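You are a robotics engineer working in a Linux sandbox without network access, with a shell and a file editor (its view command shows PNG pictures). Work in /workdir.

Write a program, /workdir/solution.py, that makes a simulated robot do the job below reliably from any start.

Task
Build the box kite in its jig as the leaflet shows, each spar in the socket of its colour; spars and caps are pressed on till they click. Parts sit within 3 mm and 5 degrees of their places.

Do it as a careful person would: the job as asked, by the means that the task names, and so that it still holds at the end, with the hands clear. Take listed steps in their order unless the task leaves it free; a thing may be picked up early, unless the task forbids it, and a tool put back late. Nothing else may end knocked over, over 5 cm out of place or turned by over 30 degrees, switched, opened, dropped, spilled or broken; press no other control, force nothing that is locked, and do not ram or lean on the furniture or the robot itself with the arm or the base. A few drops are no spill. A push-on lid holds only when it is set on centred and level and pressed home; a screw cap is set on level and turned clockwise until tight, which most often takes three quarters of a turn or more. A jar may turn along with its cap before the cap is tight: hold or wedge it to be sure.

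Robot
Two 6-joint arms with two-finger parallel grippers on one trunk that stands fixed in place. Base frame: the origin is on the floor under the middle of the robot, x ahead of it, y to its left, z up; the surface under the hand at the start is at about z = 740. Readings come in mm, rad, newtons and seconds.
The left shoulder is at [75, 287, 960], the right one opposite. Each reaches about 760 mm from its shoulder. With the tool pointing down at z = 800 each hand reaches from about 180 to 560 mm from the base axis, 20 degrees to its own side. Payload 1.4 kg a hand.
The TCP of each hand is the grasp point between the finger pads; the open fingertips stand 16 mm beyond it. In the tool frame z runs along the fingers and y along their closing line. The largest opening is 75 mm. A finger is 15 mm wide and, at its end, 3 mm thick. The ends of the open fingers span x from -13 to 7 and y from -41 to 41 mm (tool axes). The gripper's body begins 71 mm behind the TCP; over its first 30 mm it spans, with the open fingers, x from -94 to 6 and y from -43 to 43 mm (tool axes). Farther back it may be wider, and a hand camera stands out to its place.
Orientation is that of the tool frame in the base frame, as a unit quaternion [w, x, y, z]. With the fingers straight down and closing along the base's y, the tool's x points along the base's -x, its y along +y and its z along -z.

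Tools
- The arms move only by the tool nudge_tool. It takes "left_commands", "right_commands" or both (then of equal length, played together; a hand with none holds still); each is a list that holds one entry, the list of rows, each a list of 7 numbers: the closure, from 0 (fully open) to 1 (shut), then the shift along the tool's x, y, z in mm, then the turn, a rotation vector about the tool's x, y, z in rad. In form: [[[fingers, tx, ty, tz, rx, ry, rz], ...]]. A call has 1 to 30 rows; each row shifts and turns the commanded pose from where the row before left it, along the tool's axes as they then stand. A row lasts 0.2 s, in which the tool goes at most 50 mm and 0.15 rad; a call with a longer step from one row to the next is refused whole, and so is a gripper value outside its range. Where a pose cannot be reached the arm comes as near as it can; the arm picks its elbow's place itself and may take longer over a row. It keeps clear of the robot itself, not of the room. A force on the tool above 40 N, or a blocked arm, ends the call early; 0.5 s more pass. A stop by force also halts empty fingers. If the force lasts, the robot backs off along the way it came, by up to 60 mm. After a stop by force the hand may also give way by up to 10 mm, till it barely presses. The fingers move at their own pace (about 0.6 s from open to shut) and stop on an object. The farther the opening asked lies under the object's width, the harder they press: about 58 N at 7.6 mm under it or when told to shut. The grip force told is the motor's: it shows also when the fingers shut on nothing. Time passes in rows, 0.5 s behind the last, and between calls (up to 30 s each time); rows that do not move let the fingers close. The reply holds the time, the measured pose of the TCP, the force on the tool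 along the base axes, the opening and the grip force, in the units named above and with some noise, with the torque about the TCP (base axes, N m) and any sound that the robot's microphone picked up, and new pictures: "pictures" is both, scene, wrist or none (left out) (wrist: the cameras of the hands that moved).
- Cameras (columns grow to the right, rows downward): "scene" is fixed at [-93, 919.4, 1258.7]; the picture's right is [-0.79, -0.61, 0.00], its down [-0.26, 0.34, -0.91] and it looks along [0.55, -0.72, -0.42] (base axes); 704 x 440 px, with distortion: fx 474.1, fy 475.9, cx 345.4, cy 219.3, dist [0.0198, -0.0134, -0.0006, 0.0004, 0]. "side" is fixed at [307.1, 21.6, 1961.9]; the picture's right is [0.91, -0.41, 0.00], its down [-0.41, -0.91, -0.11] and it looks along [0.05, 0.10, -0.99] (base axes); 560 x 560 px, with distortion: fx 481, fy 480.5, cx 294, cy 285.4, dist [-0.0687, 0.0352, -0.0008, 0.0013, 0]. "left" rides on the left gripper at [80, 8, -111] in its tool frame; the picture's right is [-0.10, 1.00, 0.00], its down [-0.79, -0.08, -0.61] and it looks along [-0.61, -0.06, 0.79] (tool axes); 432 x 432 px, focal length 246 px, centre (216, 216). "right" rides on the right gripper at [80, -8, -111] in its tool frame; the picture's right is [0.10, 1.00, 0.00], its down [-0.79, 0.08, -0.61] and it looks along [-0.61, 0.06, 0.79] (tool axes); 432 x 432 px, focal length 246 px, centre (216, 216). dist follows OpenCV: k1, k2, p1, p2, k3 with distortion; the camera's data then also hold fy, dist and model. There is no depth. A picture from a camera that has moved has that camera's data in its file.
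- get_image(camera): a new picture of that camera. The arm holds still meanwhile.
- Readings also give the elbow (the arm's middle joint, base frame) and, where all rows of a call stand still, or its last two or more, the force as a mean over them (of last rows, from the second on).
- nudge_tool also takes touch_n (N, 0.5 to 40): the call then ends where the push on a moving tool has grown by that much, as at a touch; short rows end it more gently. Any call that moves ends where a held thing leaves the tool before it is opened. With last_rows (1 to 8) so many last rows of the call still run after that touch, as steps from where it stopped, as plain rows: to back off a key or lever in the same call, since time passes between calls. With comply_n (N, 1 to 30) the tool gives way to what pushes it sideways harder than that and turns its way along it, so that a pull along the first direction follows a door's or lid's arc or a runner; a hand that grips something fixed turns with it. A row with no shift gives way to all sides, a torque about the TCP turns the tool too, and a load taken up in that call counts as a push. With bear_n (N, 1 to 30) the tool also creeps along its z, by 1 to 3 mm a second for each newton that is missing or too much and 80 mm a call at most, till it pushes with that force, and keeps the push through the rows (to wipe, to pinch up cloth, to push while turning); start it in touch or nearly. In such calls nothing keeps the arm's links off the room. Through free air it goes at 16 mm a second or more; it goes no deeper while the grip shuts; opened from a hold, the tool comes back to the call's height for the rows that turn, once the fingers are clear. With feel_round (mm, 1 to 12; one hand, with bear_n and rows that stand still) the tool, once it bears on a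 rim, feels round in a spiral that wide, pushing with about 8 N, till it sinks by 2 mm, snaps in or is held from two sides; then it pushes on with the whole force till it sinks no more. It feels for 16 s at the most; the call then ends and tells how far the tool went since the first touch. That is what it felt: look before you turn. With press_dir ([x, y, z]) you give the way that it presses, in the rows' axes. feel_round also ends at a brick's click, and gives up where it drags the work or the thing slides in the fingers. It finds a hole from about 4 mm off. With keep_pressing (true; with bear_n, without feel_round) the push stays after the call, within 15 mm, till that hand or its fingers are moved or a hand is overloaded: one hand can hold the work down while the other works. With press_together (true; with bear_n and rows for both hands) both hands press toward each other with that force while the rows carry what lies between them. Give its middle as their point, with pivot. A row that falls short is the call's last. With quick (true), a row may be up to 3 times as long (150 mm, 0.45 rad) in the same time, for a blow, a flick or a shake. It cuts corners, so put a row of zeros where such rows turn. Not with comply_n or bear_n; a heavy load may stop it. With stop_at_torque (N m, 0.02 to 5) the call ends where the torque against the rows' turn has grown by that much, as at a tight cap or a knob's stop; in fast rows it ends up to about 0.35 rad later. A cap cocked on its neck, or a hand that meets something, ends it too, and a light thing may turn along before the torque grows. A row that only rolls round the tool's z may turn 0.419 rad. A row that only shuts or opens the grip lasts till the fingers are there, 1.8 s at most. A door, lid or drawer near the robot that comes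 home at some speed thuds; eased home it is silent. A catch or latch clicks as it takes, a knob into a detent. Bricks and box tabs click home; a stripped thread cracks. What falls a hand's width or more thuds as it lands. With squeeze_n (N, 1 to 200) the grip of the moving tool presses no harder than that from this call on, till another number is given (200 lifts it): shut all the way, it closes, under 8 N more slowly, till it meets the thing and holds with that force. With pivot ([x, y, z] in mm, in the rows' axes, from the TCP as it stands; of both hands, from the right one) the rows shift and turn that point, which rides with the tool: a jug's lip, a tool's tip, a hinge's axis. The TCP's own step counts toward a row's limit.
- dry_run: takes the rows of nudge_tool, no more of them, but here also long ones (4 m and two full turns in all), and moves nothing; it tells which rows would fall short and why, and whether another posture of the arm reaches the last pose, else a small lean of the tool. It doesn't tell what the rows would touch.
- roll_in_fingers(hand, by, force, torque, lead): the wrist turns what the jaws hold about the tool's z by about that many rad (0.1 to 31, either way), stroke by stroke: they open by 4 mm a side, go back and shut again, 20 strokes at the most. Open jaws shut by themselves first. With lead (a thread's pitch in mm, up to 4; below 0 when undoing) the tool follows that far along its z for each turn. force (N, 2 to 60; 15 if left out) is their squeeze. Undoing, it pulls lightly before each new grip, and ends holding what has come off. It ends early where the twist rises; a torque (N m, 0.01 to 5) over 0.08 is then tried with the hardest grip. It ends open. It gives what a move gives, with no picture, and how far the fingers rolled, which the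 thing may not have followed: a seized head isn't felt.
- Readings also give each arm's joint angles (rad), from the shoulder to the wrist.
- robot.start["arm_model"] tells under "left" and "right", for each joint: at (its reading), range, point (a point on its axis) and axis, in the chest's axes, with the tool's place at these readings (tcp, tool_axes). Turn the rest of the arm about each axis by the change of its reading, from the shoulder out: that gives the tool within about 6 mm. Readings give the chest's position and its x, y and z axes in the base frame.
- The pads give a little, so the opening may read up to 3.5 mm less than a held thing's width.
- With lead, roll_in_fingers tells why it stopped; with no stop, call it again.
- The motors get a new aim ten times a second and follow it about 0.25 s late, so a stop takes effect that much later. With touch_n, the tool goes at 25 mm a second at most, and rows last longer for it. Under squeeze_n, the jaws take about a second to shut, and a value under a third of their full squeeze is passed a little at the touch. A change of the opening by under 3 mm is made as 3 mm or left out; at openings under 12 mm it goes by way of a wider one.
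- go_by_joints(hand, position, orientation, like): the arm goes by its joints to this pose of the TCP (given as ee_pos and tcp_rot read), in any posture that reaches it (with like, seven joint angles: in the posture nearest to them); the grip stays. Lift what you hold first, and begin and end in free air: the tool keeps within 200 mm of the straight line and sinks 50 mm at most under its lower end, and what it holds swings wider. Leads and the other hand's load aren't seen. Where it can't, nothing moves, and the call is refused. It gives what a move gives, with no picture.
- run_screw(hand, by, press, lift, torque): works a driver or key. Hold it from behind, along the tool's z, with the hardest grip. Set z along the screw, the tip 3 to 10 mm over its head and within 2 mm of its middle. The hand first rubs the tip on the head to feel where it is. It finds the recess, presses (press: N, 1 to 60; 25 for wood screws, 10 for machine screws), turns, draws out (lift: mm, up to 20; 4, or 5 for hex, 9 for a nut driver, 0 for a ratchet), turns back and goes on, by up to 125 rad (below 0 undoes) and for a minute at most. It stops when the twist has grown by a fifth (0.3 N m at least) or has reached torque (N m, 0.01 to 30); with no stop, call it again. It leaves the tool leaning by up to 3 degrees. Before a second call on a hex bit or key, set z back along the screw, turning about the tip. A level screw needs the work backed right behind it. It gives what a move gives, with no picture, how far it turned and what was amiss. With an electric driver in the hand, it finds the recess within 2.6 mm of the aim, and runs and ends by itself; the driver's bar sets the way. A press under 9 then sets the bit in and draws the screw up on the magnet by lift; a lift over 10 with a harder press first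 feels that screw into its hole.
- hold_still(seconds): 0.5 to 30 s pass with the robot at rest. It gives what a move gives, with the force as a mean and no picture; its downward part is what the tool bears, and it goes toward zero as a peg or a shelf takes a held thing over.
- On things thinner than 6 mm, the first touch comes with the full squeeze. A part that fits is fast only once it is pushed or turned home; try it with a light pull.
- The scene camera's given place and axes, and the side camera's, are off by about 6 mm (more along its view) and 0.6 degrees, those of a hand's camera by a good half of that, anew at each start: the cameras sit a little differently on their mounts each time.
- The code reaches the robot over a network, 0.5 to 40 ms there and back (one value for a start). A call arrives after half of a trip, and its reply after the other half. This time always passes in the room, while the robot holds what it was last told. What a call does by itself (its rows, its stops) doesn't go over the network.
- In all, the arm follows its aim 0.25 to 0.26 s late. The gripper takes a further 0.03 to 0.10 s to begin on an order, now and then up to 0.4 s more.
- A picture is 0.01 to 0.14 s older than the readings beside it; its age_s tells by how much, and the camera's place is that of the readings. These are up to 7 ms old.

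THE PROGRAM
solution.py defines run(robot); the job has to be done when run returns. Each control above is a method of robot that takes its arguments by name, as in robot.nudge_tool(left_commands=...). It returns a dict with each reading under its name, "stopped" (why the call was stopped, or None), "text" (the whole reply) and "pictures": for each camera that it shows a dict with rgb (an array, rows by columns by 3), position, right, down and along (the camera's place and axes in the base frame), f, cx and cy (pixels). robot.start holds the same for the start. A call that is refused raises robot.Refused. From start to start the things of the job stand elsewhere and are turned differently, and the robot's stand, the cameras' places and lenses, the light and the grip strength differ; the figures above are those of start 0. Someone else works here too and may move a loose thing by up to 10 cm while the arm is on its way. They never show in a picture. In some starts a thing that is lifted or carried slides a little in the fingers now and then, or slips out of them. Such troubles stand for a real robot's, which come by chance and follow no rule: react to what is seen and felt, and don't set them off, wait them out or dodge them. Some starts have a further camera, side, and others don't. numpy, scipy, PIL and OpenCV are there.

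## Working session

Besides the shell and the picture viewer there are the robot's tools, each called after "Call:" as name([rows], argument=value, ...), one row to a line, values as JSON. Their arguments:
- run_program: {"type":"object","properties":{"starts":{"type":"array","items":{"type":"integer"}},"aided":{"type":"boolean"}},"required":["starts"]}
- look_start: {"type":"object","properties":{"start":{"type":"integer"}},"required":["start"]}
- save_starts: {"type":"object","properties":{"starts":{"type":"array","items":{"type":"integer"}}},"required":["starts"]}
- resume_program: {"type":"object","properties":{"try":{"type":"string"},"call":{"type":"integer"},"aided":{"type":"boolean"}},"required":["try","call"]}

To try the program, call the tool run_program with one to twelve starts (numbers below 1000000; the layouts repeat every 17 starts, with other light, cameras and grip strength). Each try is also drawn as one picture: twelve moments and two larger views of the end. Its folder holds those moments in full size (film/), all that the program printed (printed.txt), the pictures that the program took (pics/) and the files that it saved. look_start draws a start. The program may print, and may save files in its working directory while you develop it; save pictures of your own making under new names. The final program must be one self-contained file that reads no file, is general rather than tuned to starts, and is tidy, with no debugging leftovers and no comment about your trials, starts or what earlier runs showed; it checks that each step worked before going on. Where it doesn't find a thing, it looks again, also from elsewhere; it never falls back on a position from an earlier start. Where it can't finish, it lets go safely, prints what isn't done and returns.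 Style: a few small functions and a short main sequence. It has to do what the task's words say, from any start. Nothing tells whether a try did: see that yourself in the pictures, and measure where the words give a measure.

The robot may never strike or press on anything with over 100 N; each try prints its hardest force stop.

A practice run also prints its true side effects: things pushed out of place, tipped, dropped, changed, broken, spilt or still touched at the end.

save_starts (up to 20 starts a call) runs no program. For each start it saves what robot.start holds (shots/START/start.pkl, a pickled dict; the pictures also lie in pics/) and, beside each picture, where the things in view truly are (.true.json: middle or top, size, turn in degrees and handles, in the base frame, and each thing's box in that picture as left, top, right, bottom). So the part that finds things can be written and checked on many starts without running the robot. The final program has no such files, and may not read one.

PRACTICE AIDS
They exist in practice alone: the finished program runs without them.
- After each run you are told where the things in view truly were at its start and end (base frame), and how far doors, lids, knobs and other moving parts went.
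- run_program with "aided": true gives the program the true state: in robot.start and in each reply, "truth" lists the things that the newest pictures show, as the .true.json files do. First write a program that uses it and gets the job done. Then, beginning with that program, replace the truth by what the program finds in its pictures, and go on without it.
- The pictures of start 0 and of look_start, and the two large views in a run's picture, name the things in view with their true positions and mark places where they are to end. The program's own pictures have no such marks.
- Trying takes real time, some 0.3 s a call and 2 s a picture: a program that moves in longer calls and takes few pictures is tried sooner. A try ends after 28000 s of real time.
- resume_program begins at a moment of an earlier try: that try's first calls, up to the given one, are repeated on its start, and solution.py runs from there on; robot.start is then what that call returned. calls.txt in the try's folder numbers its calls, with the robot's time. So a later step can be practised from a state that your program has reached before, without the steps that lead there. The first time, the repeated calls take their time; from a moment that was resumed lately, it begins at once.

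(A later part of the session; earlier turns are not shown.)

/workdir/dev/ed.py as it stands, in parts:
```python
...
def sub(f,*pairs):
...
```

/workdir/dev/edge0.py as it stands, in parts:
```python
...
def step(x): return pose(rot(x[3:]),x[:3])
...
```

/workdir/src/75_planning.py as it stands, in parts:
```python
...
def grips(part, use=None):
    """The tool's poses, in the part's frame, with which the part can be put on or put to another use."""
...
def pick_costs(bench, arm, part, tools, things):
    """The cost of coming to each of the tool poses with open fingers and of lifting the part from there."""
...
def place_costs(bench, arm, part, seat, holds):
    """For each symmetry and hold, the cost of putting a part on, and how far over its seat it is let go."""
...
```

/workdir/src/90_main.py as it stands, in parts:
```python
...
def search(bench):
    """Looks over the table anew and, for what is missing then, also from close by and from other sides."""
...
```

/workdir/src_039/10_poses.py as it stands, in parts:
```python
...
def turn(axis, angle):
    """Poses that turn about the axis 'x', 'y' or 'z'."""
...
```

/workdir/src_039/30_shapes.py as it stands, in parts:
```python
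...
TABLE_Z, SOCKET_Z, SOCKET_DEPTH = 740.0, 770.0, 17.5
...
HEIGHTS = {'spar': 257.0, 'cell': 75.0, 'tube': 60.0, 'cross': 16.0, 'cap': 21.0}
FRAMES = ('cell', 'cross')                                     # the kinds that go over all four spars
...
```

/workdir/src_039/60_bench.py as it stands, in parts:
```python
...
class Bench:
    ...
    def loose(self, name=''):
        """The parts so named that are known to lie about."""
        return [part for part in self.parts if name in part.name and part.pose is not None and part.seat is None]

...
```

```bash
cd /workdir && cat src/50_arm.py src/60_bench.py
```

```text
# ---------------------------------------------------------------- an arm

CAMERA_MOUNTS = {'left': (80.3, 7.37, -111.8, -0.4967, -0.5475, 1.6015),
                 'right': (80.8, -7.6, -110.7, -0.534, -0.484, 1.4153)}
OPEN = 75.0
EMPTY = 0.5                                                    # shut fingers that stand closer hold nothing
STIFFNESS = np.array([80, 80, 80, 10, 10, 10.0])               # N m a rad
FRICTION = np.array([0.4, 1.04, 0.88, 0.09, 0.08, 0.08])       # N m
TRAIL = np.array([4.3, 3.5, 1.3, 5.2, 5.3, 6]) / 1000          # how far a joint without load trails its command
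TRAIL_BY_LOAD = np.array([0, 1.26, 1.37, 2.9, 11, 0]) / 1000   # and how much farther for each N m
PLAY = np.array([2.8, 2, 2, 1.7, 2.8, 1.5]) / 1000             # how far a link is free on either side of its motor
TAKE_UP = np.array([0.4, 0.2, 0.2, 0.2, 0.2, 0.2])             # N m that take up that play
SAG = np.array([0.7, 0.95, 0.6, 3, 3, 3]) / 1000               # rad a N m


class Arm:
    """An arm with what is known of its errors.  `joints` are the links' true angles, `reading` the motors'."""

    def __init__(self, robot, side):
        self.robot, self.side = robot, side
        self.given_base = self.base = shift(60, 300 * SIDES[side], 960)
        self.mount = from_step(CAMERA_MOUNTS[side])
        self.offsets, self.sag, self.trail, self.cast = np.zeros(6), SAG, TRAIL, np.ones(3)
        self.reading, self.play = np.zeros(6), np.zeros(6)
        self.opening, self.load, self.grip, self.clicked = OPEN, None, None, False
        limbs = [(link, *limb(*bar)) for link, *bar in LIMBS]
        self.limbs = [(link, Thing(side + ' arm', [solid])) for link, solid, _ in limbs]
        self.limb_balls = [(link, balls[2 * (link == 1):] * (1, 1, 1, 1.22))
                           for link, _, balls in limbs + [(6, PALM, PALM_BALLS)]]
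        self.note(robot.start)

    def told_pose(self, reading):
        return link_poses(self.given_base, reading)[-1]

    def note(self, reply):
        """Takes in the readings of a reply."""
        tool = shift(*reply[self.side + '_ee_pos'])
        tool[:3, :3] = Rotation.from_quat(np.roll(reply[self.side + '_tcp_rot'], -1)).as_matrix()
        reading = joints_for(self.given_base, tool)
        self.play = np.clip(self.play + (reading - self.reading) / PLAY, -1, 1)
        self.reading, self.gap, self.reply = reading, reply[self.side + '_finger_gap'], reply

    def true_joints(self, reading, play):
        """The links' angles.  `play` tells, from -1 to 1, which way each motor has last turned."""
        torques = weight_torques(reading) - FRICTION * play
        return reading + self.offsets + self.sag * torques + PLAY * np.clip(torques / TAKE_UP, -1, 1)

    @property
    def joints(self):
        return self.true_joints(self.reading, self.play)

    @property
    def tool(self):
        return link_poses(self.base, self.joints)[-1]

    def reach(self, tools):
        """The joint angles for tool poses, and how far these stay inside the joints' ranges."""
        joints = joints_for(self.base, tools)
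        motors = joints - self.offsets
        return joints, np.minimum(motors - JOINT_LOW, JOINT_HIGH - motors).min(-1)

    def body(self, joints, gap, hand_only=False):
        """The arm as things that hide others and stand in the way."""
        links = link_poses(self.base, joints)
        hand = [FINGER.at(links[-1] @ np.diag([1, sign, 1, 1]) @ shift(y=gap / 2)) for sign in (1, -1)]
        return hand + [PALM.at(links[-1])] + [thing.at(links[link]) for link, thing in self.limbs if not hand_only]

    def balls(self, joints, gap):
        """The middles and radii of balls that fill the arm."""
        links, groups = link_poses(self.base, joints), [(6, finger_balls(gap))] + self.limb_balls
        return (np.concatenate([apply(links[link], balls[:, :3]) for link, balls in groups], -2),
                np.concatenate([balls[:, 3] for _, balls in groups]))

    def follow(self, path, forces=(0, 0, 0)):
        """Goes through rows of joint angles, leading each joint by its friction and pushing with the forces."""
        path = np.array(path)
        links = link_poses(self.base, path)
        drags = []
        for joints in path:
            self.drag, self.aim = np.clip(self.drag + (joints - self.aim) / 0.001, -1, 1), joints
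            drags.append(self.drag)
        motors = 2 * path - self.offsets - self.true_joints(path - self.offsets, np.array(drags))
        push = joint_torques(links, place(links[-1]), forces) * (1 / STIFFNESS + self.sag)
        commands = motors + push + self.trim + (self.trail + TRAIL_BY_LOAD * abs(weight_torques(path))) * drags
        self.send(self.told_pose(np.clip(commands, JOINT_LOW, JOINT_HIGH)))

    def glide(self, path):
        """Follows a path through free air, comes to rest, and learns from how far each joint fell short."""
        before = self.joints
        self.follow([*path, path[-1]])
        short = 0.3 * np.clip(self.aim - self.joints, -0.01, 0.01) * (abs(self.aim - before) > 0.001)
        self.trim, self.trail = self.trim + 0.65 * short, self.trail + 0.35 * short * self.drag
        self.aim = self.joints

    def line(self, goal, step):
        """Joint angles that take the tool straight to a pose, in steps of about so many mm."""
        start = link_poses(self.base, self.aim)[-1]
        move = as_step(inv(start) @ goal)
        count = int((norm(move[:3]) + 150 * norm(move[3:])) / step) + 2
        joints, room = self.reach(np.array([start @ from_step(part) for part in eased(0, move, count)]))
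        if room.min() < -0.02:
            raise NoWay('the %s arm does not reach that far' % self.side)
        return joints

    def move(self, goal, step=8.0):
        self.glide(self.line(goal, step))

    def home_in(self, goal, way, points, within, at_most):
        """Comes to a pose along a direction, again and again, till these points of the tool arrive right in line.

        Tells how far they are out of line at the end.  It gives up where that is more than `at_most`.
        """
        for _ in range(6):
            self.move(shift(*np.multiply(way, -12)) @ goal, 3)
            self.move(goal, 1.5)
            off = norm(np.cross(apply(self.tool, points) - apply(goal, points), way), axis=1).max()
            print('%.1f' % off, end=' ')  # dev
            if not within < off < at_most:
                break
        return off

    def fingers(self, opening):
        self.opening = opening
        self.send([self.command] * 3)

    def rest(self):
        """Tells the arm to stay where it is.  Its command, which drifts as rows add up, is then known again."""
        self.command = self.told_pose(self.reading)
        turned = np.roll(Rotation.from_matrix(self.command[:3, :3]).as_quat(), 1).tolist()
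        with contextlib.suppress(self.robot.Refused):
            self.note(self.robot.go_by_joints(hand=self.side, position=place(self.command).tolist(),
                                              orientation=turned, like=self.reply[self.side + '_joint angles']))
        self.aim, self.drag, self.trim = self.joints, np.zeros(6), np.zeros(6)

    def send(self, tools, **options):
        """Sends commanded tool poses as rows."""
        rows = []
        for tool in tools:
            step = as_step(inv(self.command) @ tool)
            count = int(max(norm(step[:3]) / 48, norm(step[3:]) / 0.14)) + 1
            for between in [self.command @ from_step(step * (k + 1) / count) for k in range(count)]:
                rows.append([float(1 - self.opening / OPEN), *as_step(inv(self.command) @ between).tolist()])
                self.command = between
        for first in range(0, len(rows), 30):
            self.note(self.robot.nudge_tool(**{self.side + '_commands': [rows[first:first + 30]]}, **options))
            self.clicked |= 'snap' in self.reply['text'] or 'click' in self.reply['text']
            if self.reply['stopped'] or 'out of reach' in self.reply['text']:
                trouble = Stopped if self.reply['stopped'] else NoWay
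                self.rest()
                raise trouble('the %s arm was stopped' % self.side)
            if self.load and self.gap < EMPTY:
                raise Trouble('the %s is no longer in the hand' % self.load.name)
# ---------------------------------------------------------------- moving about the bench

JOINT_REACH = np.array([500, 500, 400, 320, 320, 320.0])       # mm of travel that a rad counts for
RAISED = np.array([0, -0.25, 1.55, 1.3, 0, 0])                  # joint angles with the hand drawn up
BENT = 0.8                                                     # with a straighter elbow the readings are less true
BERTH = Thing('berth', [rod(170, 0, 60)])                       # where someone may have moved a loose cell to
MARGIN = 18.0                                                  # kept from everything while travelling
BATCH = 400                                                    # poses that are checked at a time


def batches(rows):
    return np.array_split(rows, len(rows) // BATCH + 1)


def travel_length(a, b):
    return norm((a - b) * JOINT_REACH, axis=-1)


class Bench:
    """The two arms and all that is known of the things round them."""

    def __init__(self, robot):
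        self.robot, self.random = robot, np.random.default_rng(1)
        self.arms = [Arm(robot, side) for side in SIDES]
        self.jig = Thing('jig', jig_solids())
        self.parts = ([Part('spar', colour) for colour in CORNERS] + [Part('cell', 'red'), Part('cell', 'yellow')]
                      + [Part(kind) for kind in ['cross'] + 4 * ['tube'] + 4 * ['cap']])
        self.furniture = {}

    def other(self, arm):
        return self.arms[arm is self.arms[0]]

    def missing(self):
        return [part for part in self.parts if part.pose is None]

    def loose(self, name=''):
        """The parts so named that are known to lie about."""
        return [part for part in self.parts if name in part.name and part.pose is not None and part.seat is None]

    def scene(self, without=()):
        """Everything whose pose is known."""
        for arm in self.arms:
            if arm.load:
                arm.load.pose = arm.tool @ arm.grip
        return [thing for thing in [TABLE, SHELF, self.jig, *self.parts, *self.furniture.values()]
                if thing.pose is not None and thing not in without]

    def clearance(self, arm, joints, gap, things):
        """How far the arm stays from itself and from each thing, for rows of joint angles."""
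        if len(joints) > BATCH:
            return np.hstack([self.clearance(arm, batch, gap, things) for batch in batches(joints)])
        middles, radii = arm.balls(joints, gap)
        links = link_poses(arm.base, joints)
        shoulder, elbow = place(links[1])[:, None], place(links[2])[:, None]
        off_axis = ((place(links[4]) - place(links[0])) * links[0][:, :3, 0]).sum(1)
        hand = middles[:, radii < 25] - shoulder
        along = np.clip((hand * unit(elbow - shoulder)).sum(-1, keepdims=True), -60, UPPER_ARM)
        off_arm = (norm(hand - along * unit(elbow - shoulder), axis=-1) - radii[radii < 25]).min(1)
        gaps = [np.minimum(off_arm - 45, off_axis - 70)]
        for thing in things:
            far = np.broadcast_to(radii + 35, middles.shape[:2]).ravel()
            gaps.append((thing.distance(middles.reshape(-1, 3), far).reshape(middles.shape[:2]) - radii).min(1))
        return np.minimum(gaps, 35)

    def part_clearance(self, part, poses, things):
        """For poses of a part, how far it stays from the things."""
        if len(poses) > BATCH:
            return np.hstack([self.part_clearance(part, batch, things) for batch in batches(poses)])
        points = apply(poses, part.skin)
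        gaps = [thing.distance(points.reshape(-1, 3), 35).reshape(points.shape[:2]).min(1) for thing in things]
        return np.min(gaps, 0)

    def route(self, arm, start, goal, things, margin, patience):
        """Joint angles to go through in straight lines, found by growing paths from both ends.

        The margin shrinks as the search goes on.
        """
        def room(joints):
            gaps = self.clearance(arm, joints, arm.gap, things).min(0)
            if arm.load:
                poses = link_poses(arm.base, joints)[-1] @ arm.grip
                gaps = np.minimum(gaps, self.part_clearance(arm.load, poses, things + [SHOULDERS]))
            return gaps

        def advance(a, b):
            path = np.linspace(a, b, int(travel_length(a, b) / 12) + 2)
            needed = np.minimum(ends[0] + 0.1 * travel_length(path, start), ends[1] + 0.1 * travel_length(path, goal))
            tight = room(path) < np.minimum(needed, margin)
            return path[tight.argmax() * 2 // 3] if tight.any() else b

        ends, trees = room(np.array([start, goal])) - 3, ([[start]], [[goal]])
        for attempt in range(patience):
            margin -= 0.007
            near, far = trees[attempt % 2], trees[1 - attempt % 2]
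            path = near[self.random.integers(len(near))]
            if attempt:
                lure = path[-1] + self.random.random() * (RAISED - path[-1]) * (0, 1, 1, 1, 0.5, 0.5)
                lure += self.random.normal(0, 0.5 * self.random.random(), 6)
                path = path + [advance(path[-1], np.clip(lure, JOINT_LOW + 0.1, JOINT_HIGH - 0.1))]
                if travel_length(path[-1], path[-2]) < 15:
                    continue
                near.append(path)
            rest = min(far, key=lambda other: travel_length(other[-1], path[-1]) * self.random.uniform(1, 2))
            if advance(path[-1], rest[-1]) is rest[-1]:
                stops, short = (rest + path[::-1] if attempt % 2 else path + rest[::-1]), [start]
                while len(stops) > 1:
                    skip = max(k for k in range(1, len(stops)) if k == 1 or advance(stops[0], stops[k]) is stops[k])
                    stops = stops[skip:]
                    short.append(stops[0])
                return short
        raise NoWay('the %s arm finds no free way' % arm.side)

    def travel(self, arm, goal, patience=1500):
        """Takes an arm to these joint angles, round everything; more widely if the robot balks at the way."""
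        other = self.other(arm)
        things = self.scene([arm.load]) + other.body(other.joints, other.gap)
        for margin in (MARGIN, MARGIN + 8, MARGIN + 15):
            stops = self.route(arm, arm.joints, goal, things, margin, patience)
            with contextlib.suppress(NoWay):
                for a, b in zip(stops, stops[1:]):
                    arm.glide(eased(a, b, int(travel_length(a, b) / 30) + 3))
                return
        raise NoWay('the %s arm cannot go there' % arm.side)

    def park(self, arm):
        goal = RAISED + (0.9 * SIDES[arm.side], 0, 0, 0, 0, 0)
        if travel_length(arm.joints, goal) > 30:
            self.travel(arm, goal)

    def look(self, arm):
        arm.send([arm.command], pictures='wrist')
        self.other(arm).note(arm.reply)
        return View(arm, arm.reply['pictures'][arm.side], self.arms)

    def look_from(self, arm, joints, **how):
        """A picture from an empty hand, after going to these joint angles and opening the fingers there."""
        self.travel(arm, joints, **how)
        if arm.opening < OPEN:
            arm.fingers(OPEN)
        return self.look(arm)

    def viewpoints(self, arm, target, distances, roll=0.5, through=()):
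        """Random joint angles, clear of everything, from which the hand's camera sees a point; and its places."""
        def spread(low, high):
            return self.random.uniform(low, high, 4000)

        bearing = np.arctan2(*(target - place(arm.base))[1::-1])
        spots = place(arm.mount) + spread(*distances)[:, None] * unit(np.c_[spread(-0.45, -0.2), spread(-0.3, 0.3),
                                                                            spread(1, 1)])
        tools = (shift(*target) @ turn('z', bearing + spread(-1.6, 1.6)) @ turn('y', np.pi - spread(-0.5, 1.4))
                 @ turn('z', spread(-roll, roll)) @ shift(*-spots.T))
        (joints, room), eyes, other = arm.reach(tools), place(tools @ arm.mount), self.other(arm)
        good, robot = (room > 0.05) & (joints[:, 2] > BENT), other.body(other.joints, other.gap)
        for thing in self.scene(through) + robot:
            good[good] = ~thing.hides(target, eyes[good], 0.5)
        if good.any():
            berths = [BERTH.at(cell.pose) for cell in self.loose('cell') if cell.pose[2, 3] < SOCKET_Z]
            good[good] = self.clearance(arm, joints[good], OPEN, self.scene([arm.load]) + robot + berths).min(0) > 25
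        return joints[good], eyes[good]

    def observe(self, arm, point, count, distances, through=(), others=()):
        """Pictures of a point, from directions that differ from each other and from those of other eyes."""
        joints, eyes = self.viewpoints(arm, point, distances, 0.9, through)
        merit, views = np.minimum(eyes[:, 2] - TABLE_Z - 180, 0) / 150 - norm(eyes - point, axis=1) / 400, []
        for _ in range(min(count + 15, len(joints))):
            sines = [norm(np.cross(unit(eyes - point), unit(eye - point)), axis=1)
                     for eye in [*others, *(place(view.camera) for view in views)]]
            worth = merit - travel_length(joints, arm.joints) / 2500 + (np.min(sines, 0) if sines else 0)
            goal = joints[worth.argmax()]
            try:
                views.append(self.look_from(arm, goal, patience=25))
            except NoWay:
                merit -= travel_length(joints, goal) < 350
            if len(views) == count:
                break
        return views
```

```bash
cd /workdir/dev && cp -r ../src ../src_040a && cat > /tmp/e.py <<'EOF'
from ed import sub
sub('75',
"SPAR_TOP = HEIGHTS['spar'] - SOCKET_DEPTH\n",
"""# the leaflet's steps: which parts, and how high over the sockets' mouths they sit
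STEPS = {'spar': -SOCKET_DEPTH, 'red cell': 0.0, 'tube': 75.0, 'yellow cell': 135.0, 'cross': 210.0, 'cap': 227.5}
SPAR_TOP = HEIGHTS['spar'] - SOCKET_DEPTH
""",
'''def free_seats(bench, part, height):
    """The places at this height over the sockets where a part may still go."""
''',
'''def free_seats(bench, part):
    """The places in the jig where a part may still go."""
    height = next(height for name, height in STEPS.items() if name in part.name)
''',
"def best_plan(bench, parts, height):", "def best_plan(bench, parts):",
"for seat in free_seats(bench, part, height) if", "for seat in free_seats(bench, part) if",
'''def better_place(bench, arm, things):''',
'''def handicaps(bench, part):
    """For each arm, how much more awkward than for the other it is to put on a part taken straight off the table."""
    holds = grips(part)
    holds = holds[(abs(holds[:, 2, 2]) < 0.1) | (part.kind in FRAMES)]
    costs = np.array([min(6, *(place_costs(bench, arm, part, seat, holds)[0].min() for seat in free_seats(bench, part)))
                      + (arm.side == 'left') for arm in bench.arms])
    print('  handicaps', costs)  # dev
    return costs - costs.min()


def better_place(bench, arm, things):''',
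'''    again = [pick_costs(bench, each, part, tools @ turn('z', roll), things) + 3 * abs(roll) + (each.side == 'left')
             for each in bench.arms for roll in (0, -1.2, 1.2)]''',
'''    again = [pick_costs(bench, each, part, tools @ turn('z', roll), things) + 3 * abs(roll) + handicap
             for each, handicap in zip(bench.arms, handicaps(bench, part)) for roll in (0, -1.2, 1.2)]''')
sub('90',
("# the leaflet's steps: which parts", "def search(bench):"), "def search(bench):",
"def build_in(bench, name, height):", "def build_in(bench, name):",
"best_plan(bench, bench.loose(name), height)", "best_plan(bench, bench.loose(name))",
"for name, height in STEPS:", "for name in STEPS:",
"persist(bench, build_in, name, height)", "persist(bench, build_in, name)",
"def persist(bench, step, *details):", "def persist(bench, step, subject):",
"step(bench, *details)", "step(bench, subject)")
EOF
PYTHONPATH=. python3 /tmp/e.py; head -8 ../src/90_main.py; cat ed.py; cat lib.py | head -30; grep -n "best_plan\|free_seats\|STEPS" *.py | cut -c1-140
```

```text
# ---------------------------------------------------------------- the job

def search(bench):def search(bench):
    """Looks over the table anew and, for what is missing then, also from close by and from other sides."""
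    views = survey(bench, scatter=1.0)
    take_stock(bench, views)
    if bench.missing() and all(part.kind != 'spar' for part in bench.missing()):
        for arm in bench.arms[::-1]:
import glob
def sub(f,*pairs):
    p=glob.glob('/workdir/src/'+f+'*.py')[0] if not f.startswith('/') else f
    s=open(p).read()
    for a,b in zip(pairs[::2],pairs[1::2]):
        if isinstance(a,tuple):
            i=s.index(a[0]);j=s.index(a[1],i) if a[1] else len(s);s=s[:i]+b+s[j:]
        else:
            assert s.count(a)==1,(s.count(a),a);s=s.replace(a,b)
    open(p,'w').write(s)
import glob,pickle,sys,time,json,os
for _f in sorted(glob.glob('/workdir/src/[0-8]*.py')): exec(compile(open(_f).read(),_f,'exec'))
np.set_printoptions(precision=2,suppress=True,linewidth=200)
class Fake:
    def __init__(s,start): s.start=start
def draw(view,things,z=2,scene=(),crop=None,flip=True,size=None):
    pts=[]
    for t in things:
        eye=place(view.camera);P=t.outline(eye)[0]
        if not len(P): continue
        P=P[~t.hides(eye,P,-.15)];ok=view.sees(P+1.5*unit(eye-P),[o for o in scene if o is not t and o.name!=t.name])
        pts+=[(u,o) for u,o in zip(view.project(P),ok)]
    x0,y0,w=0,0,432
    if crop is not None:
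        c=view.project(crop[0])[0];w=crop[1];x0,y0=c[0]-w/2,c[1]-w/2
    if size: z=size/w
    n=int(round(w*z))
    im=cv2.warpAffine(view.rgb,np.array([[z,0,(.5-x0)*z-.5],[0,z,(.5-y0)*z-.5]]),(n,n),flags=cv2.INTER_CUBIC)
    for u,o in pts:
        if abs(u).max()<3000: cv2.circle(im,tuple(int(round(v)) for v in (u-(x0,y0)+.5)*z-.5),0 if z<3 else 1,(0,255,255) if o else (255,0,255),-1)
    return im[::-1,::-1].copy() if flip else im
def sheet(ims,name,cols=4):
    ims=list(ims);ims+=[ims[0]*0]*(-len(ims)%cols)
    cv2.imwrite('/workdir/pics/'+name+'.png',np.vstack([np.hstack(ims[i:i+cols]) for i in range(0,len(ims),cols)])[...,::-1])
def marks(view,thing,scene,reach=2.0,slide=(0,0),least=.3):
    P,n,o,s=view.edges(thing,[t for t in scene if t is not thing],reach,slide)
    if not len(P): return P,n,np.zeros(0,int)
    w=s*np.exp(-.5*(o/reach)**2);i=w.argmax(1);r=np.arange(len(P));k=w[r,i]>least
    q=view.project(P)+o[r,i][:,None]*n;L=apply(inv(thing.pose),P)
    return P[k],q[k],np.array([abs(x.distance(L)) for x in thing.solids]).argmin(0)[k]
d5.py:2:STEPS = [('spar', -17.5), ('red cell', 0), ('tube', 75), ('yellow cell', 135), ('cross', 210), ('cap', 226)]
d5.py:4:for name,h in STEPS:
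d5.py:8:        t=time.time();pl=best_plan(b,P,h)
e5.py:31:    if plan := best_plan(bench, bench.loose(name), height):
e5.py:73:    for name, height in STEPS:
e7.py:79:sub('75', '''def best_plan(''', '''def cost_of(plan):
e7.py:83:def best_plan(''', '''TIGHT = 100.0 ''', '''EASY, HARD = 2.0, 4.5                                          # costs of picking up a 
m1.py:15:    meas('best',lambda:best_plan(b,b.loose('cap'),227.5));meas('best',lambda:best_plan(b,b.loose('tube'),75))
x10.py:10:        part=bench.parts[k];plan=best_plan(bench,[part],-SOCKET_DEPTH);hold=plan.hold
x11.py:5:    build_in(bench,*STEPS[0])
x7.py:1:STEPS = [('spar', -17.5), ('red cell', 0), ('tube', 75), ('yellow cell', 135), ('cross', 210), ('cap', 226)]
x7.py:4:    for name,h in STEPS:
x7.py:8:            pl=best_plan(b,P,h)
x9.py:6:    for step in STEPS: persist(bench, build_in, *step)
```

```bash
cd /workdir/dev && sed -i 's/def search(bench):def search(bench):/def search(bench):/' ../src/90_main.py && (python3 p1.py "[52,56,47]" > /tmp/a.txt 2>&1 & python3 p1.py "[19,36,4]" > /tmp/b.txt 2>&1; wait); cat /tmp/a.txt /tmp/b.txt; for s in 52 56 19; do echo == $s; grep -v "^  secure" /tmp/p1_$s.log | tail -12 | cut -c1-200; done
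```

```text
52 1 [[322, -171], [551, -243], [697, -268], [556, -47]] rakes 0 moves 3 45s ok
56 5 [[627, -345], [536, -220], [541, -125], [497, -56]] rakes 0 moves 4 59s ok
47 13 [[634, 76], [746, -171], [692, -61], [660, -38]] rakes 0 moves 5 60s ok
19 2 [[432, -116], [259, 84], [484, -87], [298, 116]] rakes 0 moves 4 65s ok
36 2 [[652, -210], [297, -301], [654, 162], [241, 53]] rakes 0 moves 4 64s ok
4 4 [[275, -178], [761, -47], [661, -201], [337, 14]] rakes 1 moves 4 70s ok
== 52
yellow cell left -4.51 [630. 292. 777.] [  0.   0. 135.] [ 65. -22.  63.] 50.0
cross left -4.02 [632. 510. 747.] [  0.   0. 210.] [-35.  35.  16.] 30.0
cap right -3.65 [ 366. -265.  748.] [ 65.  -65.  227.5] [-8.  0. 14.] 70.0
cap right -2.15 [ 322. -171.  748.] [-65.   65.  227.5] [-9.  0.  9.] 100.0
relocate cap right 0.72 [ 551. -243.  748.]
  handicaps [2.66 1.65]
  better 800 1.75 0.41 [ 373.4 -264.6    0.     0.     0.    48.2] [-10.3   0.  750.7   0.  100.    0. ]
cap right -2.36 [ 373. -265.  748.] [-65.  -65.  227.5] [-9.  0. 13.] 80.0
relocate cap right 1.56 [ 697. -268.  748.]
  handicaps [2.66 6.  ]
  better 398 2.2 0.36 [360.9  30.7   0.   -0.   -0.  -90.4] [ -8.    0.  746.3   0.   50.    0. ]
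cap left -3.81 [361.  31. 748.] [ 65.   65.  227.5] [-9.  0. 13.] 80.0
== 56
yellow cell left -4.27 [536. 265. 778.] [  0.   0. 135.] [22. 65. 63.] 40.0
cross left -3.63 [497. 457. 748.] [  0.   0. 210.] [-24. -24.  16.] 30.0
cap right -3.26 [325. -59. 748.] [ 65.  -65.  227.5] [-8.  0. 16.] 60.0
cap right -2.06 [ 314. -288.  748.] [-65.   65.  227.5] [-8.  0. 14.] 70.0
relocate cap right 0.67 [ 541. -125.  748.]
  handicaps [2.66 1.66]
  better 800 1.09 0.41 [311.4 -55.2   0.    0.    0.  111. ] [-10.3   0.  750.5   0.  100.    0. ]
cap right -2.05 [311. -55. 748.] [-65.  -65.  227.5] [-8.  0. 16.] 60.0
relocate cap right 0.72 [ 536. -220.  748.]
  handicaps [2.66 6.  ]
  better 544 1.05 0.36 [316.  -36.4   0.    0.    0.  -71.2] [-10.5   0.  748.4   0.   90.    0. ]
cap left -3.18 [316. -36. 748.] [ 65.   65.  227.5] [-9.  0. 11.] 90.0
== 19
yellow cell left -3.89 [582. 280. 777.] [  0.   0. 135.] [ 65. -22.  63.] 40.0
cross left -3.1 [460. 468. 748.] [  0.   0. 210.] [-24.  24.  16.] 25.0
cap right -2.59 [ 461. -171.  748.] [ 65.  -65.  227.5] [-9.  0. 13.] 80.0
cap right -1.46 [ 473. -246.  748.] [-65.   65.  227.5] [-9.  0. 11.] 90.0
relocate cap right 0.57 [ 432. -116.  748.]
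  handicaps [2.69 1.66]
  better 142 1.38 0.42 [ 441.9 -137.4    0.     0.     0.   107.1] [-10.5   0.  748.6   0.   90.    0. ]
cap right -1.13 [ 442. -137.  748.] [-65.  -65.  227.5] [-9.  0. 11.] 90.0
relocate cap right 0.68 [484. -87. 748.]
  handicaps [2.69 6.  ]
  better 800 1.1 0.41 [310.1 239.8   0.    0.    0.   63.3] [-10.3   0.  750.6   0.  100.    0. ]
cap left -2.94 [310. 240. 748.] [ 65.   65.  227.5] [-8.  0. 16.] 60.0
```

```bash
cd /workdir && dev/build.sh "" && cp -r src src_040 && python3 -c "import ast;ast.parse(open('solution.py').read())" && wc -l solution.py && cat dev/build.sh && ps aux | grep -c "[p]1.py"
```

```text
1828 lines
1828 solution.py
#!/bin/bash
# build.sh [experiment.py]  -> dev solution;  build.sh final -> clean solution
cd /workdir
python3 - "$1" <<'P'
import glob,sys
x=sys.argv[1]
fs=sorted(glob.glob('src/[0-9]*.py'))
s='\n\n'.join(open(f).read() for f in fs)
if x!='final':
    if x: s+='\n\n'+open('dev/'+x).read()
    s+=open('dev/tail.py').read()
else: s=''.join(l for l in s.splitlines(True) if not l.rstrip().endswith('# dev'))
compile(s,'solution.py','exec');open('solution.py','w').write(s);print(len(s.splitlines()),'lines')
P
0
```

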